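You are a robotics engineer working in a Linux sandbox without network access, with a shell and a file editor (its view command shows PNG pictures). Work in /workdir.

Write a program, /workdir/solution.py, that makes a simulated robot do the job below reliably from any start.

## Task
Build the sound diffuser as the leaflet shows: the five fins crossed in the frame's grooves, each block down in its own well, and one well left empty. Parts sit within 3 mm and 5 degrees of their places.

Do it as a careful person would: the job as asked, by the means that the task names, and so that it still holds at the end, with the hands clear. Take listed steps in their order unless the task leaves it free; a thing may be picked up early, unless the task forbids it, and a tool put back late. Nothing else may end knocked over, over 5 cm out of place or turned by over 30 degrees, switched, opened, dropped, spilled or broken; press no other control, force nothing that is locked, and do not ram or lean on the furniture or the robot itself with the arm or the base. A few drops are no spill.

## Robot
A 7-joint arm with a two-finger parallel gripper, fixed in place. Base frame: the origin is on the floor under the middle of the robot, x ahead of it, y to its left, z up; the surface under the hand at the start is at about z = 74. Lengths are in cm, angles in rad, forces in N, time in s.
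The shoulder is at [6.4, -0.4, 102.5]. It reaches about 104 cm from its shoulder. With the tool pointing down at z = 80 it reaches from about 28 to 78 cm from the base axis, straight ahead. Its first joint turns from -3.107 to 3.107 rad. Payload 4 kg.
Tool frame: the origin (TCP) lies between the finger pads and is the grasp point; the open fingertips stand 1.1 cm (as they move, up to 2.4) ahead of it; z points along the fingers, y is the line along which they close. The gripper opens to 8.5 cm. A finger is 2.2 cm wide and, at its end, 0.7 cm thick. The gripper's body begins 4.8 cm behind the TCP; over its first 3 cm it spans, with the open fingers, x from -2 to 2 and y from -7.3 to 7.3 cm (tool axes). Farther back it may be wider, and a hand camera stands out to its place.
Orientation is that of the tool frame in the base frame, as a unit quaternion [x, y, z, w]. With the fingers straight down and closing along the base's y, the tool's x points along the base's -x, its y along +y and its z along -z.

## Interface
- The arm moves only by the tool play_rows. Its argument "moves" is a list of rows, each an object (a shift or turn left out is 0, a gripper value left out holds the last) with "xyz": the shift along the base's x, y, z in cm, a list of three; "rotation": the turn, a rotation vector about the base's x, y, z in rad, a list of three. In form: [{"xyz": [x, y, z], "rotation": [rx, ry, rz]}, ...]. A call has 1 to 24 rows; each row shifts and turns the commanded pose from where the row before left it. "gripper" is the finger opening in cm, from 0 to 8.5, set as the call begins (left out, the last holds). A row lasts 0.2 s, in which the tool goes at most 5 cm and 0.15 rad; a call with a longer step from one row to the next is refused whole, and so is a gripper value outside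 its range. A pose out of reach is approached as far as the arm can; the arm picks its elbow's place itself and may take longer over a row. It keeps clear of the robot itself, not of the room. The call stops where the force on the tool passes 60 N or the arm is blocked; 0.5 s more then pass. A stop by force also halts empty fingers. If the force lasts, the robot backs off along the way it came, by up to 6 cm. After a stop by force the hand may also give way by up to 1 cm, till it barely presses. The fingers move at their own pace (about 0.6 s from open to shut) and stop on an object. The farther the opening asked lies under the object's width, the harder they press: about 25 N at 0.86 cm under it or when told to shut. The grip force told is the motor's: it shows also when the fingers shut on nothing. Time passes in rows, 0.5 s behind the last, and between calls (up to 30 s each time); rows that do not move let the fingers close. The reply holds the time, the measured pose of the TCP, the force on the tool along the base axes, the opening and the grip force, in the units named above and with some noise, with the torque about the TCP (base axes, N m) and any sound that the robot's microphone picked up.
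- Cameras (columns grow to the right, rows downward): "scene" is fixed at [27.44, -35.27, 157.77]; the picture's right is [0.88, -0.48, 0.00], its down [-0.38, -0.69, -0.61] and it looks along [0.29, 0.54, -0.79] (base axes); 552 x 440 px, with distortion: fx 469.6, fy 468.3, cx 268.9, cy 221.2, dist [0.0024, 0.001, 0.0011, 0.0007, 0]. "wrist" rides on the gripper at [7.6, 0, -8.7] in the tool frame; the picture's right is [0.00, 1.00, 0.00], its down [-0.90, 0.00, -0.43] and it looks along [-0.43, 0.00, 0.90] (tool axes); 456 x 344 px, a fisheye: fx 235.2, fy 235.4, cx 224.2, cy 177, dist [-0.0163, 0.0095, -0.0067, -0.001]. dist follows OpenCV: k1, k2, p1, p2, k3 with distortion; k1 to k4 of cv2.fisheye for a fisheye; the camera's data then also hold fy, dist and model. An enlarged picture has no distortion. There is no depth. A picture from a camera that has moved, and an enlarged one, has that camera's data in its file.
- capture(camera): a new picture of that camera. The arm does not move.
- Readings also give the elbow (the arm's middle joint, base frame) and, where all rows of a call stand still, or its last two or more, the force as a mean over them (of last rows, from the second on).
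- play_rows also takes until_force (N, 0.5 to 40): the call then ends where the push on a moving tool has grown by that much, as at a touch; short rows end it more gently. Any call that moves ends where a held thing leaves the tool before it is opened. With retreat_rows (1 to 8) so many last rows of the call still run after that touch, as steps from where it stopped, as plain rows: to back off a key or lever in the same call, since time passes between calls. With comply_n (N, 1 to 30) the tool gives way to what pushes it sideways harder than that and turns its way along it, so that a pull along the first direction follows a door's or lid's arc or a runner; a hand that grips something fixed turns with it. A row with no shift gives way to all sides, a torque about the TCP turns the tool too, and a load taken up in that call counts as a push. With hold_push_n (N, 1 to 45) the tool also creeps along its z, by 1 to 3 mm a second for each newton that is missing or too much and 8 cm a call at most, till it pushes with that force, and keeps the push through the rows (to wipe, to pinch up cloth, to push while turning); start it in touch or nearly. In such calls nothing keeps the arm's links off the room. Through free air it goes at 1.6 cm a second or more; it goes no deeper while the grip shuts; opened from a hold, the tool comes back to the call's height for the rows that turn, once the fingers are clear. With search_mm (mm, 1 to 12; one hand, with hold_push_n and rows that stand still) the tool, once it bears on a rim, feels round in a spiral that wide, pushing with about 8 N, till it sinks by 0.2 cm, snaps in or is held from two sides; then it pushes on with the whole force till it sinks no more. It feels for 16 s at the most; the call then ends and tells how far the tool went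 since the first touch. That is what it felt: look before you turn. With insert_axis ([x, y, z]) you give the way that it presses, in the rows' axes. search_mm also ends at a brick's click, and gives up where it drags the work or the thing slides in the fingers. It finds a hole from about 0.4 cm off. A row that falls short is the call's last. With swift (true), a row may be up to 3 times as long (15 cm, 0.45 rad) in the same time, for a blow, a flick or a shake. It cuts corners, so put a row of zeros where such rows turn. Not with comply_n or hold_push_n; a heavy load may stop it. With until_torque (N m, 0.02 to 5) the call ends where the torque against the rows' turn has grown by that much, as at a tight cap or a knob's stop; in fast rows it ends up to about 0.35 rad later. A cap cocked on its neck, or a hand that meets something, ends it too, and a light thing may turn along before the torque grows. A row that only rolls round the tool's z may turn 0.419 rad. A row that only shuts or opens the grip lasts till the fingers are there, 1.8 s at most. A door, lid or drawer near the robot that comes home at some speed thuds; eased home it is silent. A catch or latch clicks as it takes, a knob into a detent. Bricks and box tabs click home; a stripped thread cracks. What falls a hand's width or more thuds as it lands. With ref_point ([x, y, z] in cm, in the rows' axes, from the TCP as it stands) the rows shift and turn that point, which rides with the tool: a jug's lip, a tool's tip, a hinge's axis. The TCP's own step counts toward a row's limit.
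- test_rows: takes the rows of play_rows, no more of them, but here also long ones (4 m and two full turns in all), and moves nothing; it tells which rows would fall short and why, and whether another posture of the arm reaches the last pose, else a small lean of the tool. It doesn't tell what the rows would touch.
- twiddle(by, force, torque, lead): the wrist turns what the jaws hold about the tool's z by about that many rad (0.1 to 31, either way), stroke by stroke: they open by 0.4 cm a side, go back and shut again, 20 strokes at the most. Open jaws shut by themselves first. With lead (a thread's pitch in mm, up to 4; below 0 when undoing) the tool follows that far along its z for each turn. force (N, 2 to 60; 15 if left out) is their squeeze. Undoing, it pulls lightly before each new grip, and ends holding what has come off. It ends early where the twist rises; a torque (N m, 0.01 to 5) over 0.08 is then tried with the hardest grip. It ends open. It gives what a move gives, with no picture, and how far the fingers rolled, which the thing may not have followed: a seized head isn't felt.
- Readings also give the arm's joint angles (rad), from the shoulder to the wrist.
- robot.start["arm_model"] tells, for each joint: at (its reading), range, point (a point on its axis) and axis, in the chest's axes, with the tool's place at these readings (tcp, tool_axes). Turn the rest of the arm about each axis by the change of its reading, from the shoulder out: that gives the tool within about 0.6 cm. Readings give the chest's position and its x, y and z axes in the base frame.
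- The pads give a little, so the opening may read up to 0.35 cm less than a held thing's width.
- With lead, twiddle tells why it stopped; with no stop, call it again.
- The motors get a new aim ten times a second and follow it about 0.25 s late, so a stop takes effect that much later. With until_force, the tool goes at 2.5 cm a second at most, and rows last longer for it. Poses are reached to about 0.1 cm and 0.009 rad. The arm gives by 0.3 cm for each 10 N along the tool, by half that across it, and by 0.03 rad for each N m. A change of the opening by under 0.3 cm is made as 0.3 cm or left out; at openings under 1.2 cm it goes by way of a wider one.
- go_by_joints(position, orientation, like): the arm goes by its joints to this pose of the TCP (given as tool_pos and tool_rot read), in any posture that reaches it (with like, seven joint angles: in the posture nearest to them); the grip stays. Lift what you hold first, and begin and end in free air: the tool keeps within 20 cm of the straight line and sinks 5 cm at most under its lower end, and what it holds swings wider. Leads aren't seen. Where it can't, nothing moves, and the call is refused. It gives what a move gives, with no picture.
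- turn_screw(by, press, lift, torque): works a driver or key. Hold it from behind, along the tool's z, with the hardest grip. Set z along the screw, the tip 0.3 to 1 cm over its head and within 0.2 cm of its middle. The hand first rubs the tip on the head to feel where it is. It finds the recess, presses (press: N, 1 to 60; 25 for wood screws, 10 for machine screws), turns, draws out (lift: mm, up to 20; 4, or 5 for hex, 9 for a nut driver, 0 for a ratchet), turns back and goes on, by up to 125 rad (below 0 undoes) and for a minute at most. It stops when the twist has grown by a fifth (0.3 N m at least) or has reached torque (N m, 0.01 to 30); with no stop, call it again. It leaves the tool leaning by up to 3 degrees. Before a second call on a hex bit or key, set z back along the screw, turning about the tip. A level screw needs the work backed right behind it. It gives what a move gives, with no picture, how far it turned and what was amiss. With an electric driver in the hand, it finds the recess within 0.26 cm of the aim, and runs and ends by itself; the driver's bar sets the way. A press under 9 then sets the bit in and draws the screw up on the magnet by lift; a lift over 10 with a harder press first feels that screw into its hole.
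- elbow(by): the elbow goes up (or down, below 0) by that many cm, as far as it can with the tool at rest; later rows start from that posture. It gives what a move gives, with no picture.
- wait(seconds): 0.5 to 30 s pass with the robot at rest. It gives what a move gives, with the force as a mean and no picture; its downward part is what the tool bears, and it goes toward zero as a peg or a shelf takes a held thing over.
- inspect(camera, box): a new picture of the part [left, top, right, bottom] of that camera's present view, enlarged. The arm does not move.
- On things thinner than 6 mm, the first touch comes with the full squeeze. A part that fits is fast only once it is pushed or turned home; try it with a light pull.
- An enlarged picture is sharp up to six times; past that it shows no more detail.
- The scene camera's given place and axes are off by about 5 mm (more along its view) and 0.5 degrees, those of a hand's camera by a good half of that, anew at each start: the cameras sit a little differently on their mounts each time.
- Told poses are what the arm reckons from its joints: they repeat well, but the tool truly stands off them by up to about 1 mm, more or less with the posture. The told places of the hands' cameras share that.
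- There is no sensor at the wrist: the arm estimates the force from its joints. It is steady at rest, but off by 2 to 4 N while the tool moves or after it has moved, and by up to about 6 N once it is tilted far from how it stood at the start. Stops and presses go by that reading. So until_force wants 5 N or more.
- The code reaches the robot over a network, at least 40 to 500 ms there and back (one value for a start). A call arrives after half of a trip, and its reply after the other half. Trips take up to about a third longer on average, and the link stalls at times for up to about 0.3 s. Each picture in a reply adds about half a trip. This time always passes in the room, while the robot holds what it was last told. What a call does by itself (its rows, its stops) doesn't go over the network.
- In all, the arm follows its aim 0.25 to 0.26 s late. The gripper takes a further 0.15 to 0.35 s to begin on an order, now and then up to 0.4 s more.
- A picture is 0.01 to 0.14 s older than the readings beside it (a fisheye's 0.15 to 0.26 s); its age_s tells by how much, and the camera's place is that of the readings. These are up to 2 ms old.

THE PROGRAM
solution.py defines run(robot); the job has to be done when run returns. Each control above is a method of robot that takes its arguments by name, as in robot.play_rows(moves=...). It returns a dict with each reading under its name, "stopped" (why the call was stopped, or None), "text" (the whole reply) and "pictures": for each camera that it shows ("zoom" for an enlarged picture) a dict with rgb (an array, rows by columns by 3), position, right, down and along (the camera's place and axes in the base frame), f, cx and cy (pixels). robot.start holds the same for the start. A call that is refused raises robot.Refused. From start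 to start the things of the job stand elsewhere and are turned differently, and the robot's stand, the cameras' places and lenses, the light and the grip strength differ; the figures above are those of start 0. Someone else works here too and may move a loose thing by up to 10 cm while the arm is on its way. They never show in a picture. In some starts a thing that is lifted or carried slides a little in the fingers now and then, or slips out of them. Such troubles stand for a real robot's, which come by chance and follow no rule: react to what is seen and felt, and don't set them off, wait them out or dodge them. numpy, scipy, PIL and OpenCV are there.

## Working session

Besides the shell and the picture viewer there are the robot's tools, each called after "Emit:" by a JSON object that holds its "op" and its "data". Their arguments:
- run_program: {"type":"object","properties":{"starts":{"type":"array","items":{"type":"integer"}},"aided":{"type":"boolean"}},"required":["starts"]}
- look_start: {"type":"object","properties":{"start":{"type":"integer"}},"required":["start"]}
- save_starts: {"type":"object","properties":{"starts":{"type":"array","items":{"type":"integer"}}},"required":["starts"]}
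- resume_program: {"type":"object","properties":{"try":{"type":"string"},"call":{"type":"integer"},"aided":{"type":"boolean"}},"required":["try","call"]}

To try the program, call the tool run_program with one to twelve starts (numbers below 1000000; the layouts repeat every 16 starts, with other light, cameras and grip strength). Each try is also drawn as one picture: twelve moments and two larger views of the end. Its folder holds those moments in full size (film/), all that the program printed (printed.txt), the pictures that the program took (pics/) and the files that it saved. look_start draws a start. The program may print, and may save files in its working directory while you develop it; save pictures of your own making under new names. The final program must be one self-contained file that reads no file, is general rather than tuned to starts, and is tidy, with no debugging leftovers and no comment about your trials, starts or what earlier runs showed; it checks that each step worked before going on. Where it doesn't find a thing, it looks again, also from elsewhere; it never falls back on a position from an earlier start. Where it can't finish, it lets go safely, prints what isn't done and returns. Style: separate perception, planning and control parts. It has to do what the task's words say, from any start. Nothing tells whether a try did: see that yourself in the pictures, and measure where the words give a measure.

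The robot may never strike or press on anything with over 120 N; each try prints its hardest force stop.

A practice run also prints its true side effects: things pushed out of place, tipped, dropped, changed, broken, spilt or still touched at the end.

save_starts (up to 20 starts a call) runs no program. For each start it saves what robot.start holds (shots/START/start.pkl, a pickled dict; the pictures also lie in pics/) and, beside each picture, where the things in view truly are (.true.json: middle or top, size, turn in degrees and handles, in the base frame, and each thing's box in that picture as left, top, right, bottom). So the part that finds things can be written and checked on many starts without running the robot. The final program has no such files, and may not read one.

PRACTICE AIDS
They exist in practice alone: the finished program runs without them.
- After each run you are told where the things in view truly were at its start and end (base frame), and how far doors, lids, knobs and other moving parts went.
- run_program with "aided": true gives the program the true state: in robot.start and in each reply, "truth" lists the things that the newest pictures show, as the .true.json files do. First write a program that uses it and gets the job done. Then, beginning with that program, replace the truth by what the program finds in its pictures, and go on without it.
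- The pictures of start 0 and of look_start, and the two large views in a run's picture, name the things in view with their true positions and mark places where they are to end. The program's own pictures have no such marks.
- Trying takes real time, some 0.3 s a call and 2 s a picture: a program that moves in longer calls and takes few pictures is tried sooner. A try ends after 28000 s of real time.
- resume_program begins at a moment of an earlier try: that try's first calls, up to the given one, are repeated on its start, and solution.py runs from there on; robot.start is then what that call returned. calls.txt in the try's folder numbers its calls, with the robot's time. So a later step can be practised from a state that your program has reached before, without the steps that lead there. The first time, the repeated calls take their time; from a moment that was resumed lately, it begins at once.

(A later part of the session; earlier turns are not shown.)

```bash
cd /workdir; cat src/p7_job.py
```

```text
# ======================================================================================================
# The job
# ======================================================================================================

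# Where the wrist camera looks from and to, as seen from the frame; in calibration, with its turn about the sight line
CALIBRATION_VIEWS = [((6, 0, 22), 0), ((0, 9, 22), 1.5), ((-7, 4, 22), 2.3), ((0, -9, 22), -1.5), ((-8, -8, 19), -2.3)]
SURVEY_VIEWS = [((3, -8, 28), (0, -20, 0), 0.9), ((2, -34, 26), (-4, -22, 0), -0.3), ((-20, -26, 27), (-14, -22, 0), -1.3),
                ((-16, -8, 32), (-16, -2, 0), -1.5), ((6, 8, 30), (8, 22, 0), -1.5), ((-22, 14, 28), (-20, 24, 0), -1.5),
                ((-6, 24, 34), (-16, 24, 0), 0), ((12, 26, 32), (16, 32, 0), 0), ((0, 46, 30), (8, 32, 0), 1.0),
                ((-24, 42, 28), (-18, 28, 0), 0.8)]
SURVEY_OFFSETS = [(0, 0, 0), (4, -6, -3)]


class Job:
    def __init__(self, robot):
        self.arm = Arm(robot)
        self.room = None
        self.palettes = {}
        self.slots = []
        self.load = None            # the part in the fingers, with its pose as seen from the hand
        self.load_views = []        # wrist views of the load since it last moved in the fingers, as seen from the hand
        self.just_surveyed = False

    # ---- getting about

    def travel(self, target):
        """Goes to a pose by a clear route, with whatever the hand holds."""
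        boxes = hand_boxes(self.arm.opening) + ([self.load.box] if self.load else [])
        route = plan_route(self.arm.aim, target, boxes, self.room)
        if not route:
            raise Trouble("found no clear way for the hand")
        self.arm.follow(*route)

    def straighten(self):
        """Takes the empty hand home and the arm into its plain posture."""
        arm, home = self.arm, self.room.home()
        try:
            self.travel(home)
        except Trouble:
            arm.feel(drawn_in(shifted(arm.aim, max(0, home[2, 3] - arm.aim[2, 3]) * Z)), 25)
        arm.go_home(bearing(home[:3, 3]))

    def view_from(self, eye, target, yaw=None):
        """Takes the wrist camera to a viewpoint. Tells whether there was one within reach."""
        tool = plan_view(eye, target, hand_yaw(self.arm.aim) if yaw is None else yaw, self.room)
        if tool is not None:
            self.travel(tool)
        return tool is not None

    def glance(self, camera):
        return self.palettes[camera].mark(self.arm.look(camera))

    # ---- finding things

    def locate_frame(self):
        """Finds the frame roughly: in the scene picture, or else from the hand over several parts of the table."""
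        fit = find_frame(self.arm.look("scene"))
        for azimuth in (0, 0.5, -0.5, 1.0, -1.0):
            if fit.score > 0.45:
                self.arm.go_home(bearing(fit.pose[:3, 3]))
                return fit.pose
            self.arm.go_home(azimuth)
            self.arm.follow([self.arm.aim @ spun(0.5 * Y)])
            fit = max((find_frame(self.arm.look(camera)) for camera in ("scene", "wrist")), key=lambda fit: fit.score)
        raise Trouble("did not find the frame")

    def calibrate(self):
        """Finds the frame exactly, and by it the true places of both cameras."""
        arm, frame = self.arm, self.locate_frame()
        self.room = room = Room(frame, clutter=[Box.between([-45, -60, -5], [35, 60, 8.5]).moved(frame),
                                                Box.between([20, -30, -5], [40, 30, 22]).moved(frame)])
        self.view_from(carry(frame, [-4, 0, 27]), frame[:3, 3])
        room.frame = find_frame(arm.look("wrist")).pose
        room.clutter[0] = Box.between([-45, -60, -5], [35, 60, 6.5]).moved(frame)
        views, outline = [], carry(room.frame, FRAME.hull.grown(0.5).corners())
        for eye, yaw in CALIBRATION_VIEWS:
            if self.view_from(carry(room.frame, eye), room.frame[:3, 3], bearing(room.frame[:3, 3]) + yaw):
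                views.append(arm.look("wrist", outline))
        arm.mounts["wrist"], room.frame, score = calibrate_mount(views, room.frame)
        note("frame", room.frame[:3, 3], round(score, 2), len(views), "mount", arm.mounts["wrist"][:3, 3])
        if score < 0.5:
            raise Trouble("could not measure the frame")
        for azimuth in (0.7, -0.7, 0):
            self.travel(home_pose(bearing(room.frame[:3, 3]) + azimuth))
            view = arm.look("scene", carry(room.frame, FRAME.hull.grown(4).corners()))
            fit = fit_pose(FRAME, [view], place_frame(view, room.frame, 3).pose, [1, 1, 1, 0.01, 0.01, 0.02], 0.5)
            note("scene", fit.pose[:3, 3] - room.frame[:3, 3], round(fit.score, 2), fit.count)
            if fit.score > 0.6:
                arm.mounts["scene"] = inverse(view.camera) @ room.frame @ inverse(fit.pose) @ view.camera
                break

    def read_leaflet(self):
        """Finds the leaflet and reads from it which block goes where."""
        room = self.room
        for side in (-14, -5, -22, 4):
            self.view_from(carry(room.frame, [4, side, 30]), carry(room.frame, [10, side + 4, 0]), heading(-room.frame[:3, 1]))
            views = {camera: self.arm.look(camera) for camera in ("wrist", "scene")}
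            self.palettes = {camera: Palette([view], room.frame) for camera, view in views.items()}
            fit = find_leaflet(list(views.values()), room.frame)
            plans = [read_plan(views[camera], self.palettes[camera], fit.pose) for camera in views]
            note("leaflet", carry(inverse(room.frame), fit.pose[:3, 3]), round(fit.score, 2), [bool(plan) for plan in plans])
            plans = [plan for plan in plans if plan]
            if fit.score > 0.45 and plans and plans[0] == plans[-1]:
                room.leaflet, room.clutter = fit.pose, room.clutter[:1]
                self.slots = slots_in_order(plans[0])
                return
        raise Trouble("could not read the leaflet")

    def survey(self):
        """Looks over the whole table for the parts that are not in yet; again from elsewhere if any is in doubt."""
        room, arm, views = self.room, self.arm, []
        arm.open(FULL_OPENING)
        for offset in SURVEY_OFFSETS:
            room.clutter = [Box.between([-45, -60, -5], [35, 60, 8.5]).moved(room.frame)]
            views += [arm.look("wrist") for eye, target, yaw in SURVEY_VIEWS
                      if self.view_from(carry(room.frame, np.add(eye, offset)), carry(room.frame, target),
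                                        bearing(carry(room.frame, eye)) + yaw)]
            self.palettes["wrist"] = Palette(views, room.frame)
            if self.take_stock([self.palettes["wrist"].mark(view) for view in views] + [self.glance("scene")]):
                break
        room.loose = [self.examine(part) if part.kind in FIN_LENGTH and part.pose[2, 2] < 0.995 else part
                      for part in room.loose]
        self.just_surveyed = True

    def examine(self, fin):
        """A fin that does not stand upright, measured anew in enlarged views from three sides."""
        room, middle = self.room, fin.pose[:3, 3]
        eyes = [middle + turn(angle * Z) @ (10 * unit(fin.pose[:3, 0] * [1, 1, 0])) + 23 * Z for angle in (1.2, 3.1, -1.2)]
        views = [self.palettes["wrist"].mark(self.arm.look("wrist", fin.box.grown(2.5).skin(2.0)))
                 for eye in eyes if self.view_from(eye, middle)]
        others = room.walls() + room.parts(fin)
        near = fit_fin([fin.kind], views, fin.pose, others) if len(views) > 1 else fin
        keep("examine", views, (fin, near))
        note("    examined", fin.pose[:3, 3], round(fin.score, 2), near.pose[:3, 3], round(near.score, 2), np.array(apart(fin.pose, near.pose)), len(views))
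        return settled(near, room.frame) if near.score > 0.4 and is_free(near, others) else fin

    def take_stock(self, views):
        """Notes where the parts are, by views from all round. Tells whether each was found beyond doubt."""
        room = self.room
        known = room.walls() + [part.box for part in room.placed.values()]
        for slot in self.open_slots():          # a part may have slipped into its place
            part = fit_seated(slot, views, room.frame, known, 0.06)
            if not part:
                break
            room.placed[slot] = part
            known.append(part.box)
        known.append(LEAFLET.hull.moved(room.leaflet))
        wanted, volume = Counter(slot.kind for slot in self.open_slots()), Volume(views, room.frame, known)
        blocks, in_doubt = find_blocks(volume, views, wanted, known)
        sure = all(any(old.kind == block.kind and apart(old.pose, block.pose)[0] < 0.4 for old in room.loose)
                   for block in in_doubt)
        for block in blocks:
            volume.forget(block.box.grown(1.0), ["dark"])
        known += [block.box for block in blocks]
        fins = find_fins(volume, views, {kind: wanted[kind] for kind in FIN_LENGTH}, known)
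        room.loose = [settled(part, room.frame) for part in blocks + fins]
        room.clutter, room.bare_spots = find_clutter(volume, blocks), find_bare_spots(views, room.frame)
        keep("survey", views, room)
        return sure and len(room.loose) == wanted.total()

    def open_slots(self):
        return [slot for slot in self.slots if slot not in self.room.placed]

    def check_parts(self):
        """Raises Trouble if a loose part that should be in plain view has gone."""
        room, views = self.room, [self.glance("wrist"), self.glance("scene")]
        for part in room.loose:
            if has_gone(part, views, room.walls() + room.parts(part)):
                raise Trouble(f"a {part.kind} part is not where it was")

    # ---- handling parts

    def pick(self, move):
        """Takes hold of a part and lifts it."""
        arm, room, grasp = self.arm, self.room, move.grasp
        target = move.origin @ grasp.tool
        arm.open(move.opening)
        self.travel(move.stand_off())
        if not self.just_surveyed:
            self.check_parts()
        self.just_surveyed = False
        arm.feel(target, 10 if grasp.margin > 0 else 20)
        if apart(arm.tool, target)[0] > 0.5:
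            raise Trouble("the fingers met something on the way down")
        if not arm.shut(*([grasp.width] * 2 if grasp.square else (FIN_THICKNESS, DEPTH))):
            raise Trouble("the fingers did not close on the part")
        self.load = Part(move.part.kind, centred(inverse(arm.tool) @ move.origin, grasp))
        room.loose.remove(move.part)
        self.lift()
        self.load_views = []
        if move.slot and self.load.kind in FIN_LENGTH:        # its ends show best here, away from the frame
            self.load_views = [arm.look("wrist", self.load_points()).realign(arm.tool, pose())]

    def load_points(self):
        return self.load.box.moved(self.arm.tool).grown(0.6).skin(2.0)

    def lift(self):
        """Raises the held part off what it stands on, and out of the frame."""
        arm = self.arm
        box = self.load.box.moved(arm.tool)
        inside = gaps([box], [FRAME.hull.moved(self.room.frame)])[0] < 0
        height = max(2, self.room.frame[2, 3] + 0.5 - box.corners()[:, 2].min()) if inside else 2
        if arm.feel(drawn_in(shifted(arm.aim, height * Z)), 15):
            raise Trouble("the part does not come up")

    def let_go(self):
        """Opens the fingers and draws them away. Gives the part as it was left."""
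        arm, left = self.arm, Part(self.load.kind, self.arm.tool @ self.load.pose, 0.5)
        arm.open(arm.opening + 0.8)
        self.load = None
        arm.feel(drawn_in(backed_off(arm.aim, 4)), 15)
        return left

    def gauge(self, frame=None):
        """Measures the held part anew. Given about where the frame is, gives it as the wrist camera has it from here."""
        arm, room, load = self.arm, self.room, self.load
        box, others, points = load.box.moved(arm.tool), room.parts(), self.load_points()
        views = [arm.look("wrist", points)]
        if frame is not None:
            points = np.concatenate([points, carry(frame, FRAME.hull.skin(4.0))])
            views += [arm.look("wrist", points), arm.look("scene", points)]
            frame, from_afar = align_on_frame(views[1], views[2], frame, room.frame, others + [box])
            views = views[:2] if from_afar is None else views
        else:
            views.append(arm.look("scene", points))
        fit = fit_held(load, arm.tool, views, others + room.walls(), 0.06 if frame is None else 0.03)
        keep("gauge", views, (load, arm.tool, frame, fit.pose, others))
        if load.kind in FIN_LENGTH and frame is not None:
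            earlier = [view.realign(pose(), arm.tool) for view in self.load_views]
            keep("earlier", earlier, None)
            unmoved = fit_unmoved(load, arm.tool, views, earlier, others + room.walls())
            note("      unmoved", round(unmoved.score, 2), round(fit.score, 2), (inverse(unmoved.pose) @ fit.pose)[:3, 3], turn_vector((inverse(unmoved.pose) @ fit.pose)[:3, :3]) * 1000)
            fit, earlier = (unmoved, earlier[:3]) if unmoved.score > fit.score - 0.05 else (fit, [])
            self.load_views = [view.realign(arm.tool, pose()) for view in earlier + views[:1]]
        change = inverse(load.pose) @ inverse(arm.tool) @ fit.pose
        note("    held", change[:3, 3], turn_vector(change[:3, :3]) * 1000, round(fit.score, 2), fit.count, len(views))
        if fit.score < 0.3:
            raise Trouble("the part is not to be seen in the fingers")
        load.pose = inverse(arm.tool) @ fit.pose
        return frame

    def set_down(self, goal, measure):
        """Stands or lays the held part on a resting place."""
        arm = self.arm
        self.travel(drawn_in(shifted(goal, 2 * Z) @ inverse(self.load.pose)))
        if measure:
            self.gauge()
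        arm.follow([shifted(goal, 1.0 * Z) @ inverse(self.load.pose)])
        if measure and self.load.kind in FIN_LENGTH and lean(goal[:3, 1]) < 0.1:    # held by its edges, it bears no push
            arm.feel(shifted(arm.aim, -0.75 * Z), 8, 0.3)
        elif arm.feel(shifted(arm.aim, -3 * Z), 8, 0.3):
            arm.feel(shifted(arm.aim, 0.1 * Z), 20)
        else:
            raise Trouble("found nothing to set the part on")
        note("    set down", (arm.tool @ self.load.pose - goal)[:3, 3])
        self.room.loose.append(settled(self.let_go(), self.room.frame))

    def insert(self, move):
        """Puts the held part into its slot, measuring it against the frame before each stage of the way."""
        arm, room, load, slot = self.arm, self.room, self.load, move.slot
        seat = shifted(inverse(room.frame) @ move.goal, play_offset(slot, room))
        foot = load.shape.hull.corners()[::2]

        def tool_at(depth):
            return frame @ shifted(seat, (DEPTH - depth) * Z) @ inverse(load.pose)

        def depths():
            return -carry(inverse(frame) @ arm.tool @ load.pose, foot)[:, 2]

        frame, clear = room.frame, hover_height(slot, room)
        self.travel(drawn_in(tool_at(-clear)))
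        frame = self.gauge(frame)
        for attempt in range(6):
            if np.isinf(strain(tool_at(-0.5), 0.1)):
                raise Trouble("the part has turned too far in the fingers")
            arm.follow([drawn_in(tool_at(min(depths().max(), -0.6)))])
            if arm.feel(tool_at(-0.5), 8):
                note("    met something above the rim", depths())
                arm.feel(drawn_in(shifted(arm.aim, Z)), 25)
                frame = self.gauge(frame)
                continue
            if attempt or clear > 1.2 or slot.kind in FIN_LENGTH:
                frame = self.gauge(frame)
            arm.settle(tool_at(-0.35), carry(load.pose, foot))
            along, across = (0.16 + 0.04 * min(attempt, 3)) * (frame @ seat)[:3, :2].T
            for top, bottom in tight_passes(slot.kind, attempt):
                arm.feel(tool_at(top), 12, 0.2)
                arm.sway(tool_at(top), tool_at(bottom), across, along)
                frame = self.gauge(frame)
                note("    stage", bottom, depths(), arm.force)
                if depths().min() < bottom - 0.45:
                    break
            else:
                arm.feel(tool_at(DEPTH + 0.6), 8, 0.25)
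                note("    down", attempt, depths(), arm.force)
                if depths().max() > DEPTH - 0.3:
                    arm.feel(shifted(arm.aim, 0.15 * Z), 20)
                    self.let_go()
                    return
            arm.feel(shifted(arm.aim, (depths().max() + 0.8) * Z), 25)
            frame = self.gauge(frame)
        raise Trouble(f"the {slot} does not go in")

    def confirm(self, slot):
        """Looks whether a part sits in its slot, and notes how it sits."""
        arm, room = self.arm, self.room
        box = SHAPES[slot.kind].hull.moved(room.frame @ slot.nominal())
        arm.follow([drawn_in(shifted(arm.aim, 3 * Z))])
        arm.open(FULL_OPENING)
        points = np.concatenate([box.corners(), carry(room.frame, FRAME.hull.skin(4.0))])
        views = [arm.look("wrist", points), arm.look("scene", points)]
        frame, from_afar = align_on_frame(*views, room.frame, room.frame, room.parts() + [box])
        if from_afar is not None:
            room.track(from_afar)
        part = fit_seated(slot, views[:1] if from_afar is None else views, frame, room.walls() + room.parts())
        keep("confirm", views, (slot, frame, part))
        if not part:
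            raise Trouble(f"the {slot} does not sit right")
        room.placed[slot] = replace(part, pose=room.frame @ inverse(frame) @ part.pose)

    def review(self):
        """Looks at the finished work from above, and opens again each well whose block is plainly not in it."""
        arm, room = self.arm, self.room
        self.view_from(carry(room.frame, [-3, 0, 30]), room.frame[:3, 3])
        points = carry(room.frame, FRAME.hull.grown(np.array([1, 1, 8])).skin(4.0))
        views = [arm.look("wrist", points), arm.look("scene", points)]
        gone = [slot for slot, part in room.placed.items()
                if slot.kind in BLOCK_LENGTH and has_gone(part, views, room.walls() + room.parts(part))]
        for slot in gone:
            del room.placed[slot]
        if gone:
            raise Trouble("not all blocks are in their wells")

    def put_away(self):
        """Puts the held part on a resting place; if there is no way there, lowers it till it bears and lets go."""
        arm = self.arm
        try:
            self.lift()
            held = replace(self.load, pose=arm.tool @ self.load.pose)
            self.set_down(plan_rest(held, arm.tool, arm.opening, self.room), measure=True)
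        except Trouble as trouble:
            note("  put_away", trouble)
            if arm.holding:
                arm.feel(shifted(arm.aim, -30 * Z), 8)
                self.let_go()

    def withdraw(self):
        """Frees the hand and takes it home."""
        arm = self.arm
        if arm.holding:
            self.put_away()
        self.load = None
        arm.open(min(arm.opening + 0.8, FULL_OPENING))
        if self.room:
            arm.feel(drawn_in(backed_off(arm.aim, 4)), 20)
            arm.feel(drawn_in(shifted(arm.aim, max(0, self.room.frame[2, 3] + 14 - arm.aim[2, 3]) * Z)), 20)
            self.straighten()

    # ---- the whole

    def advance(self, slot):
        """Makes one carry toward filling a slot."""
        if self.arm.crooked():
            note("  crooked", self.arm.joints)
            self.straighten()
        move = plan_next(slot, self.room)
        note(slot, move.part.kind, move.part.pose[:3, 3], "pitch", round(np.degrees(np.arcsin(move.grasp.tool[0, 2]))), "at", move.grasp.tool[:3, 3],
             "cost", round(move.cost, 1), "" if move.slot else "PARK", "" if move.slot else move.goal[:3, 3])
        self.pick(move)
        if move.slot:
            self.insert(move)
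            self.confirm(slot)
        else:
            self.set_down(move.goal, measure=move.grasp.square)
            if not move.grasp.square:
                self.survey()

    def build(self):
        """Follows the leaflet step by step; after any mishap, frees the hand and looks at everything again."""
        self.calibrate()
        self.read_leaflet()
        self.survey()
        self.room.clips = [clip.moved(levelled(fin).pose) for fin in self.room.loose for clip in CLIPS
                           if fin.kind in FIN_LENGTH and fin.pose[2, 2] > 0.95]
        tries, upset = Counter(), False
        while self.open_slots():
            slot = self.open_slots()[0]
            tries[slot] += 1
            if tries[slot] > 16:
                raise Trouble(f"gave up on the {slot}")
            try:
                if upset:
                    self.withdraw()
                    self.survey()
                    upset = False
                else:
                    self.advance(slot)
                if not self.open_slots():
                    self.review()
            except Trouble as trouble:
                print(f"{slot}: {trouble}")
                upset = True


def run(robot):
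    job = Job(robot)
    try:
        job.build()
    except Trouble as trouble:
        print(f"Stopped: {trouble}. Not done: {', '.join(map(str, job.open_slots())) or 'everything'}.")
    try:
        job.withdraw()
    except Trouble as trouble:
        print(f"Could not take the hand home: {trouble}.")
```

```bash
cd /workdir; cat src/p0_head.py src/p1_geometry.py src/p2_models.py src/p3_edges.py
```

```text
"""Builds the sound diffuser: five fins crossed in the frame, then eleven blocks in their wells.

Parts of this file: geometry, models of the kit and the hand, perception, planning, control, the job.
Lengths are in cm, angles in rad, forces in N. A pose is a 4 x 4 matrix.
"""
import itertools
from collections import Counter
from dataclasses import dataclass, field, replace
from functools import cached_property, lru_cache

import cv2
import numpy as np
from scipy import ndimage
from scipy.optimize import linear_sum_assignment
from scipy.spatial import cKDTree
from scipy.spatial.transform import Rotation


class Trouble(Exception):
    """A step did not work out."""


# ======================================================================================================
# Geometry
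# ======================================================================================================

X, Y, Z = np.eye(3)


def unit(v):
    v = np.asarray(v, float)
    return v / np.maximum(np.linalg.norm(v, axis=-1, keepdims=True), 1e-12)


def wrap(angle):
    return (angle + np.pi) % (2 * np.pi) - np.pi


def turn(vector):
    return cv2.Rodrigues(np.asarray(vector, float))[0]


def turn_vector(rotation):
    return Rotation.from_matrix(rotation).as_rotvec()


def pose(position=(0, 0, 0), rotation=None):
    result = np.eye(4)
    result[:3, 3] = position
    if rotation is not None:
        result[:3, :3] = rotation
    return result


def inverse(a):
    return pose(-a[:3, :3].T @ a[:3, 3], a[:3, :3].T)


def carry(a, points):
    return np.asarray(points, float) @ a[:3, :3].T + a[:3, 3]


def shifted(a, by):
    return pose(a[:3, 3] + by, a[:3, :3])


def spun(vector):
    return pose(rotation=turn(vector))


def nudge(six):
    """The pose made of a shift and a rotation vector."""
    return pose(six[:3], turn(six[3:6]))


def apart(a, b):
    """Distance and angle between two poses."""
    return np.linalg.norm(a[:3, 3] - b[:3, 3]), np.linalg.norm(turn_vector(a[:3, :3] @ b[:3, :3].T))


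def between(a, b, share):
    """The pose that lies a share of the way from a to b."""
    return pose(a[:3, 3] + share * (b[:3, 3] - a[:3, 3]), turn(share * turn_vector(b[:3, :3] @ a[:3, :3].T)) @ a[:3, :3])


def heading(direction):
    return np.arctan2(direction[1], direction[0])


def lean(direction):
    """Angle between a line and the vertical."""
    return np.arccos(min(1.0, abs(direction[2])))


def swing(start, end):
    """Rotation vector of the shortest turn from one direction to another."""
    axis = np.cross(start, end)
    return unit(axis) * np.arctan2(np.linalg.norm(axis), np.dot(start, end))


def lattice(*axes):
    return np.stack(np.meshgrid(*axes, indexing="ij"), -1)


@dataclass
class Box:
    pose: np.ndarray
    half: np.ndarray

    @staticmethod
    def between(low, high):
        low, high = np.minimum(low, high), np.maximum(low, high)
        return Box(pose((low + high) / 2), (high - low) / 2)

    @property
    def centre(self):
        return self.pose[:3, 3]

    def moved(self, by):
        return Box(by @ self.pose, self.half)

    def grown(self, margin):
        return Box(self.pose, self.half + margin)

    def corners(self):
        return carry(self.pose, np.array(list(itertools.product((-1, 1), repeat=3))) * self.half)

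    def skin(self, spacing):
        """Points all over the surface."""
        grid = lattice(*[np.linspace(-h, h, int(np.ceil(2 * h / spacing)) + 1) for h in self.half]).reshape(-1, 3)
        return carry(self.pose, grid[np.isclose(np.abs(grid), self.half).any(1)])

    def distance(self, points):
        """Distance of points from the box, below zero inside it."""
        over = np.abs((points - self.centre) @ self.pose[:3, :3]) - self.half
        return np.linalg.norm(np.maximum(over, 0), axis=-1) + np.minimum(over.max(-1), 0)

    def hides(self, eye, points):
        """Whether the box lies between the eye and each point."""
        start = (eye - self.centre) @ self.pose[:3, :3]
        way = (points - eye) @ self.pose[:3, :3]
        way = np.where(np.abs(way) < 1e-9, 1e-9, way)
        one, other = (-self.half - start) / way, (self.half - start) / way
        enter, leave = np.minimum(one, other).max(-1), np.maximum(one, other).min(-1)
        return (enter < leave) & (enter < 1) & (leave > 0)


def gaps(boxes, others, places=(np.eye(4),), horizon=3.0):
    """How far the boxes stay from the others when carried to each place: below zero in overlap, horizon at most."""
    poses = (np.array(places)[:, None] @ np.array([box.pose for box in boxes])).reshape(-1, 4, 4)
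    halves = np.tile([box.half for box in boxes], (len(places), 1))
    radii, result = np.linalg.norm(halves, axis=1), np.full(len(poses), horizon)
    for other in others:
        near = np.flatnonzero(other.distance(poses[:, :3, 3]) - radii < result)
        if not len(near):
            continue
        local = inverse(other.pose) @ poses[near]
        sides = local[:, :3, :3].swapaxes(1, 2)
        crossed = np.cross(sides[:, :, None], np.eye(3)).reshape(-1, 9, 3)
        axes = np.concatenate([sides, np.broadcast_to(np.eye(3), sides.shape), unit(crossed + 1e-9)], 1)
        clear = (np.abs(axes @ local[:, :3, 3:]) - np.abs(axes @ local[:, :3, :3]) @ halves[near, :, None])[..., 0]
        result[near] = np.minimum(result[near], (clear - np.abs(axes) @ other.half).max(1))
    return result.reshape(len(places), -1).min(1)


# ======================================================================================================
# Models of the kit and the hand
# ======================================================================================================

TABLE_HEIGHT = 74.0             # roughly; the frame's rim gives the exact height
BOARD_THICKNESS = 0.9
RIM_HEIGHT = 3.4                # of the frame, over the board
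DEPTH = 2.6                     # of the wells, and the height of a fin
PITCH, WELL, GROOVE, GROOVE_DEPTH, WALL = 4.45, 4.05, 0.55, 0.5, 0.7
FIN_THICKNESS = 0.4
ROWS, COLUMNS = 3, 4            # along the frame's x and y
INSIDE = np.array([ROWS * PITCH - FIN_THICKNESS, COLUMNS * PITCH - FIN_THICKNESS]) / 2
OUTSIDE = INSIDE + GROOVE_DEPTH + WALL
BLOCK_WIDTH = 3.9
BLOCK_LENGTH = {"cream": 4.6, "orange": 6.6, "teal": 8.6, "brown": 10.6}    # in the leaflet's order
FIN_LENGTH = {"long": 18.1, "short": 13.65}
STOCK = {"long": 2, "short": 3, "cream": 3, "orange": 3, "teal": 3, "brown": 2}
ROUNDING, BLOCK_ROUNDING = 0.03, 0.1        # radii of the edges


def middles(count):
    """Places of so many things in a centred row, one pitch apart."""
    return (np.arange(count) - (count - 1) / 2) * PITCH


class Shape:
    """A solid made of boxes, with points along its outer edges and the normals of the faces that meet there."""

    def __init__(self, boxes, colour, spacing, rounding=ROUNDING, keep=None):
        self.boxes, self.colour, self.rounding = boxes, colour, rounding
        corners = np.concatenate([box.corners() for box in boxes])
        self.hull = Box.between(corners.min(0), corners.max(0))
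        rows = [row for box in boxes for row in self._edge_points(box, spacing)]
        point, along, one, other, span = (np.array(column) for column in zip(*rows))
        outer = np.ones(len(point), bool) if keep is None else keep(point, along)
        for box in boxes:
            for side in (one - other, other - one):
                outer &= box.distance(point + 0.02 * side) > 0
        self.point, self.along, self.one, self.other, self.span = (
            column[outer] for column in (point, along, one, other, span))

    @staticmethod
    def _edge_points(box, spacing):
        for axis, first, second in itertools.product(range(3), (-1, 1), (-1, 1)):
            along, one, other = np.roll(np.eye(3), -axis, 0) * [[1], [first], [second]]
            length = 2 * box.half[axis] - 0.24
            count = max(3, round(length / spacing))
            for share in (np.arange(count) + 0.5) / count - 0.5:
                point = box.centre + (one + other) * box.half + along * share * length
                yield point, along, one, other, max(length / count, 0.25)


def frame_shape():
    """The frame. Its origin is in the middle at the height of the rim; its y runs along the long side."""
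    boxes = []
    for axis, count in ((0, COLUMNS), (1, ROWS)):
        order = [axis, 1 - axis, 2]
        inside, outside, width = INSIDE[axis], OUTSIDE[axis], OUTSIDE[1 - axis]
        ends = [-width + WALL, *np.add.outer(middles(count - 1), [-GROOVE / 2, GROOVE / 2]).ravel(), width - WALL]
        for side in (-1, 1):
            spans = [([side * (outside - WALL), -width, -RIM_HEIGHT], [side * outside, width, 0])]
            spans += [([side * inside, a, -RIM_HEIGHT], [side * (outside - WALL), b, 0])
                      for a, b in zip(ends[::2], ends[1::2])]
            boxes += [Box.between(np.array(low)[order], np.array(high)[order]) for low, high in spans]
    return Shape(boxes, "wood", 0.6, keep=lambda point, along: point[:, 2] > -1.8)


NOTCHES = {"long": (middles(COLUMNS - 1), 1), "short": (middles(ROWS - 1), -1)}     # where, and open up or down


def fin_shape(kind):
    """A fin, with its x along its length and its z up as it sits in the frame."""
    length, half, (notches, side) = FIN_LENGTH[kind] / 2, FIN_THICKNESS / 2, NOTCHES[kind]
    ends = [-length, *np.add.outer(notches, [-GROOVE / 2, GROOVE / 2]).ravel(), length]
    boxes = [Box.between([-length, -half, 0], [length, half, -side * DEPTH / 2])]
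    boxes += [Box.between([a, -half, 0], [b, half, side * DEPTH / 2]) for a, b in zip(ends[::2], ends[1::2])]
    return Shape(boxes, "black", 0.45)


def block_shape(colour):
    """A block, with its z along its length."""
    box = Box(pose(), np.array([BLOCK_WIDTH, BLOCK_WIDTH, BLOCK_LENGTH[colour]]) / 2)
    return Shape([box], "pale" if colour == "cream" else colour, 0.55, BLOCK_ROUNDING)


FRAME = frame_shape()
WALLS = [Box.between([*(side * OUTSIDE), 0], [*np.where(axis, side * INSIDE, -side * OUTSIDE), -RIM_HEIGHT])
         for side in (-1, 1) for axis in ([True, False], [False, True])]
CAVITY = Box.between([*-INSIDE, -DEPTH], [*INSIDE, 0])
FLOOR = Box.between([*(-OUTSIDE - 1), -RIM_HEIGHT], [*(OUTSIDE + 1), -DEPTH])       # with the stops at the corners
TABLE = Box.between([-60, -90, -RIM_HEIGHT - BOARD_THICKNESS], [60, 90, -20])
BOARD = Box.between([-17, -35, -RIM_HEIGHT - BOARD_THICKNESS], [17, 35, -RIM_HEIGHT])       # seen from the frame
CLIPS = [Box(pose([side * 5.5, 0, -0.8]), np.array([0.65, 0.9, 0.55])) for side in (-1, 1)]  # seen from their fin
LEAFLET = Shape([Box.between([-21, -14.85, -0.1], [21, 14.85, 0]),          # the sheet, x to the right and y up
                 Box.between([5.7, -13.7, 0], [14.45, -6.9, 0.06])], "white", 1.0)      # its drawing from above
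PRINTED_TINTS = {"cream": (0.15, 0.32), "orange": (0.55, 0.52), "teal": (-0.45, 0.0), "brown": (0.34, 0.2),
                 "empty": (0.03, 0.05)}
SHAPES = {**{kind: fin_shape(kind) for kind in FIN_LENGTH}, **{kind: block_shape(kind) for kind in BLOCK_LENGTH}}

SHOULDER = np.array([6.0, 0, 102.5])
UPPER_ARM, FOREARM, HAND_LENGTH = 42.08, 31.43, 30.95
FULL_OPENING = 8.5
CAMERA_ON_HAND = pose([7.62, 0, -8.69], np.array([[0, 1, 0], [-0.9028, 0, -0.43], [-0.43, 0, 0.9028]]).T)


def fingertip(opening):
    """How far the fingertips stand ahead of the TCP; they swing forward on their links as they close."""
    return np.sqrt(5.75 ** 2 - (3.7 - (FULL_OPENING - opening) / 2) ** 2) - 3.3


def link(start, end, width, thickness):
    """A box from one (y, z) point of the tool frame to another."""
    start, end = np.array([0, *start]), np.array([0, *end])
    along = unit(end - start)
    return Box(pose((start + end) / 2, np.column_stack([X, np.cross(along, X), along])),
               np.array([width, thickness, np.linalg.norm(end - start)]) / 2)


@lru_cache(None)
def finger_boxes(opening):
    """The pads and their links in the tool frame."""
    gap, tip, boxes = opening / 2, fingertip(opening), []
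    elbow = (5.5 + 0.7 * np.sqrt(opening / FULL_OPENING), -6.35 - 2.4 * opening / FULL_OPENING)
    for side in (-1, 1):
        flip = np.array([side, 1])
        boxes += [Box.between([-1.1, side * gap, tip - 3.8], [1.1, side * (gap + 0.75), tip]),
                  link(flip * (gap + 0.75, tip - 1.7), flip * (gap + 2.5, tip - 4.9), 2.0, 1.0),
                  Box.between([-1.95, side * (gap + 0.1), tip - 5.3], [1.95, side * (gap + 1.5), tip - 3.8]),
                  link(flip * (gap + 0.77, tip - 4.45), flip * (1.32, -7.75), 3.9, 1.3),
                  link(flip * (gap + 2.57, tip - 4.6), flip * elbow, 2.8, 1.2),
                  link(flip * (3.0, -8.35), flip * elbow, 2.8, 1.4)]
    return boxes


HAND_BODY = [Box.between([-3.0, -4.2, -9], [3.0, 4.2, -6.3]),           # the palm
             Box.between([-3.9, -3.9, -15], [3.9, 3.9, -9]),
             Box.between([-4.6, -4.6, -35], [4.6, 4.6, -15]),
             Box.between([-6.5, -2.2, -13], [-3, 2.2, -7.8]),
             Box.between([3, -4.8, -18], [8.2, 4.8, -11.5]),
             Box(CAMERA_ON_HAND @ pose(-1.3 * Z), np.array([1.8, 1.8, 1.6]))]


def hand_boxes(opening):
    return finger_boxes(round(opening, 1)) + HAND_BODY


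def limb(start, end, radius):
    """A box around a link of the arm."""
    return Box(pose((start + end) / 2, turn(swing(Z, unit(end - start)))),
               radius + Z * np.linalg.norm(end - start) / 2)
# ======================================================================================================
# Perception: pictures, and the fitting of a shape's edges to them
# ======================================================================================================

class View:
    """A picture with its camera, and the boxes of the robot that hide things in it."""

    def __init__(self, picture, mount=None, hand=()):
        self.rgb = np.asarray(picture["rgb"], np.float32)
        axes = np.column_stack([picture["right"], picture["down"], picture["along"]])
        told = pose(picture["position"], Rotation.from_matrix(axes).as_matrix())
        self.camera = told if mount is None else told @ mount
        self.eye = self.camera[:3, 3]
        self.focal = np.array([picture["f"], picture.get("fy", picture["f"])])
        self.middle = np.array([picture["cx"], picture["cy"]])
        self.fisheye = picture.get("model") == "fisheye"
        self.distortion = picture.get("dist")
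        self.size = np.array(self.rgb.shape[1::-1])
        self.hand = list(hand)
        self.likeness = {}

    def project(self, points):
        local = (points - self.eye) @ self.camera[:3, :3]
        flat = local[..., :2] / np.maximum(local[..., 2:], 1e-3)
        square = (flat ** 2).sum(-1, keepdims=True)
        if self.fisheye:
            radius = np.sqrt(square) + 1e-9
            angle = np.arctan(radius)
            flat = flat * angle * np.polyval([*self.distortion[::-1], 1], angle ** 2) / radius
        elif self.distortion is not None:
            k1, k2, p1, p2, k3 = self.distortion
            flat = (flat * np.polyval([k3, k2, k1, 1], square) + np.array([p2, p1]) * square
                    + 2 * flat * (flat @ [p2, p1])[..., None])
        return np.clip(flat * self.focal + self.middle, -9999, 9999)

    def realign(self, seen, true):
        """Moves the camera so that what it showed at one pose lies at another."""
        change = true @ inverse(seen)
        self.camera = change @ self.camera
        self.eye, self.hand = self.camera[:3, 3], [box.moved(change) for box in self.hand]
        return self

    def within(self, pixels, border=3):
        inside = ((pixels >= border) & (pixels <= self.size - 1 - border)).all(-1)
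        if self.fisheye:
            inside &= np.linalg.norm((pixels - self.middle) / self.focal, axis=-1) < 0.97
        return inside

    def sees(self, points, blockers=()):
        seen = self.within(self.project(points))
        for box in [*self.hand, *blockers]:
            seen[seen] = ~box.hides(self.eye, points[seen])
        return seen

    @cached_property
    def clear(self):
        """A map that is 1 where the picture shows the room and not the hand."""
        clear = self.within(lattice(*map(np.arange, self.size)).swapaxes(0, 1)).astype(np.float32).copy()
        for box in self.hand:
            cv2.fillConvexPoly(clear, cv2.convexHull(self.project(box.grown(0.2).skin(2.0)).astype(np.int32)), 0)
        return clear

    def read(self, layer, points):
        """Values of a picture-sized array where the points appear."""
        pixels = self.project(points).astype(np.float32)
        count = pixels.size // 2
        padded = np.resize(pixels, (count // 1024 + 1, 1024, 2))
        values = cv2.remap(layer, padded, None, cv2.INTER_LINEAR, borderMode=cv2.BORDER_REPLICATE)
        return values.reshape(-1, *layer.shape[2:])[:count].reshape(*pixels.shape[:-1], *layer.shape[2:])


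class EdgeSearch:
    """Short search lines across the edges of a shape, laid where one view should show them."""

    STEPS = 20
    CONTRAST = np.array([[0.33, 0.34, 0.33], [1.0, -1.0, 0.0], [0.5, 0.5, -1.0]]).T

    def __init__(self, view, shape, place, reach, blockers):
        self.view = view
        eye = carry(inverse(place), view.eye)
        ray = unit(shape.point - eye)
        first, second = -(shape.one * ray).sum(1), -(shape.other * ray).sum(1)
        outline = np.minimum(first, second) < 0.03
        corner = unit(shape.one + shape.other)
        across = unit(np.cross(shape.along, ray))
        across *= np.where((across * corner).sum(1) < 0, -1, 1)[:, None]
        point = shape.point + shape.rounding * (np.where(outline[:, None], across, corner) - shape.one - shape.other)
        seen = (np.maximum(first, second) > 0.03) & (np.abs((shape.along * ray).sum(1)) < 0.96)
        for box in shape.boxes:
            seen[seen] = ~box.hides(eye, (shape.point + 0.03 * corner)[seen])
        seen[seen] = view.sees(carry(place, point[seen]), blockers)
        self.point, self.outline = point[seen], outline[seen]
        self.count = len(self.point)
        if self.count:
            axes = place[:3, :3].T
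            self.start, self.along, self.across = carry(place, self.point), shape.along[seen] @ axes, across[seen] @ axes
            self._scan(shape.span[seen], shape.colour, reach)

    def _scan(self, span, colour, reach):
        view = self.view
        self.pixel = 0.01 / np.linalg.norm(view.project(self.start + 0.01 * self.across) - view.project(self.start), axis=1)
        self.step = np.maximum(reach / self.STEPS, 0.4 * self.pixel)
        self.offsets = np.arange(-self.STEPS, self.STEPS + 1) * self.step[:, None]
        line = self.start[:, None] + self.offsets[..., None] * self.across[:, None]
        sideways = np.linspace(-0.4, 0.4, 5)[:, None, None] * span[:, None] * self.along
        profile = view.read(view.rgb, line + sideways[:, :, None]).mean(0)
        slope = ndimage.gaussian_filter1d(profile, 1.3, axis=1, order=1, mode="nearest")
        level = ndimage.gaussian_filter1d(profile.mean(2), 8, axis=1, mode="nearest")
        self.slope = np.linalg.norm(slope @ self.CONTRAST, axis=2)
        over_grain = np.maximum(self.slope - 2.5 * np.percentile(self.slope, 30), 0)
        contrast = over_grain * np.maximum(3.3, 2.5 * self.pixel / self.step)[:, None] / (level + 25)
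        self.strength = contrast / (contrast + 0.09)
        if colour in view.likeness:
            inward = np.maximum(3.0 * self.pixel, 0.15)[:, None, None] * self.across[:, None]
            inner, outer = (view.read(view.likeness[colour], line + side * inward) for side in (-1, 1))
            match = np.where(self.outline[:, None], inner * (1 - 0.4 * outer), np.minimum(inner, outer))
            self.strength *= np.minimum(0.1 + 1.2 * match, 1)
        peak = (self.slope >= np.roll(self.slope, 1, 1)) & (self.slope > np.roll(self.slope, -1, 1))
        peak[:, [0, -1]] = False
        self.strength *= peak

    def match(self, place, tolerance):
        """Picks on each line the edge that suits this pose best."""
        self.tolerance = np.maximum(tolerance, 0.8 * self.pixel)
        expected = ((carry(place, self.point) - self.start) * self.across).sum(1)
        miss = (self.offsets - expected[:, None]) / self.tolerance[:, None]
        merit = self.strength * np.exp(-0.5 * miss ** 2)
        rows, best = np.arange(self.count), np.clip(merit.argmax(1), 1, 2 * self.STEPS - 1)
        before, at, after = (self.slope[rows, best + shift] for shift in (-1, 0, 1))
        fraction = np.clip(0.5 * (after - before) / np.maximum(2 * at - before - after, 1e-6), -0.5, 0.5)
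        self.found = self.start + (self.offsets[rows, best] + fraction * self.step)[:, None] * self.across
        self.normal = unit(np.cross(self.along, self.found - self.view.eye))
        self.merit = merit[rows, best]

    def residuals(self, place):
        gaps = ((carry(place, self.point) - self.found) * self.normal).sum(1)
        return gaps * np.sqrt(self.merit) / self.tolerance


@dataclass
class Fit:
    pose: np.ndarray
    score: float                # how well the visible edges were found, 0 to 1
    count: int                  # of visible edge points
    values: np.ndarray = None


def fit_edges(shape, views, place, spread, reach, blockers=(), finest=0.03):
    """Finds the values for which place(values, view number) lays the shape's edges on those in the views.

    spread is how far each value is expected to lie from zero; reach is how far off the edges may be at first.
    """
    spread, values = np.asarray(spread, float), np.zeros(len(spread))
    tolerance, searches = reach / 2, {}
    while True:
        searches = {n: EdgeSearch(view, shape, place(values, n), 2.5 * tolerance, blockers) for n, view in enumerate(views)}
        searches = {n: search for n, search in searches.items() if search.count}
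        if not searches:
            return Fit(place(values, 0), 0.0, 0, values)

        def residuals(trial):
            return np.concatenate([search.residuals(place(trial, n)) for n, search in searches.items()] + [trial / spread])

        for narrowing in (1.0, 0.8, 0.6):
            for n, search in searches.items():
                search.match(place(values, n), max(finest, tolerance * narrowing))
            now = residuals(values)
            slopes = np.column_stack([(residuals(values + 1e-5 * axis) - now) / 1e-5 for axis in np.eye(len(values))])
            values = values - np.linalg.solve(slopes.T @ slopes, slopes.T @ now)
        if tolerance <= 1.5 * finest:
            break
        tolerance = max(finest, 0.45 * tolerance)
    for n, search in searches.items():
        search.match(place(values, n), 1.5 * finest)
    merit = np.concatenate([search.merit for search in searches.values()])
    return Fit(place(values, 0), merit.mean(), len(merit), values)


def fit_pose(shape, views, guess, spread, reach, blockers=(), about=None, finest=0.03):
    """Refines a pose; spread gives its three shifts and three turns in the frame about (else in its own)."""
    about = guess if about is None else about
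    rest = inverse(about) @ guess
    return fit_edges(shape, views, lambda values, n: about @ nudge(values) @ rest, spread, reach, blockers, finest)


def best_fit(shape, views, guesses, spread, reach, blockers=(), about=None, finest=0.08):
    fits = [fit_pose(shape, views, guess, spread, reach, blockers, about, finest) for guess in guesses]
    return max(fits, key=lambda fit: fit.score * fit.count / (fit.count + 20))


def calibrate_mount(views, frame):
    """From several views of the frame: how the wrist camera truly sits on its mount, and the frame's pose."""
    def place(values, n):
        camera = views[n].camera
        true = frame @ nudge(values[6:12]) @ nudge(values[12 + 6 * n:18 + 6 * n])
        return camera @ inverse(nudge(values[:6])) @ inverse(camera) @ true

    spread = [0.3] * 3 + [0.006] * 3 + [1.0] * 3 + [1e-4, 1e-4, 0.05] + ([0.012] * 3 + [0.001] * 3) * len(views)
    fit = fit_edges(FRAME, views, place, spread, 1.0)
    return nudge(fit.values[:6]), frame @ nudge(fit.values[6:12]), fit.score
```

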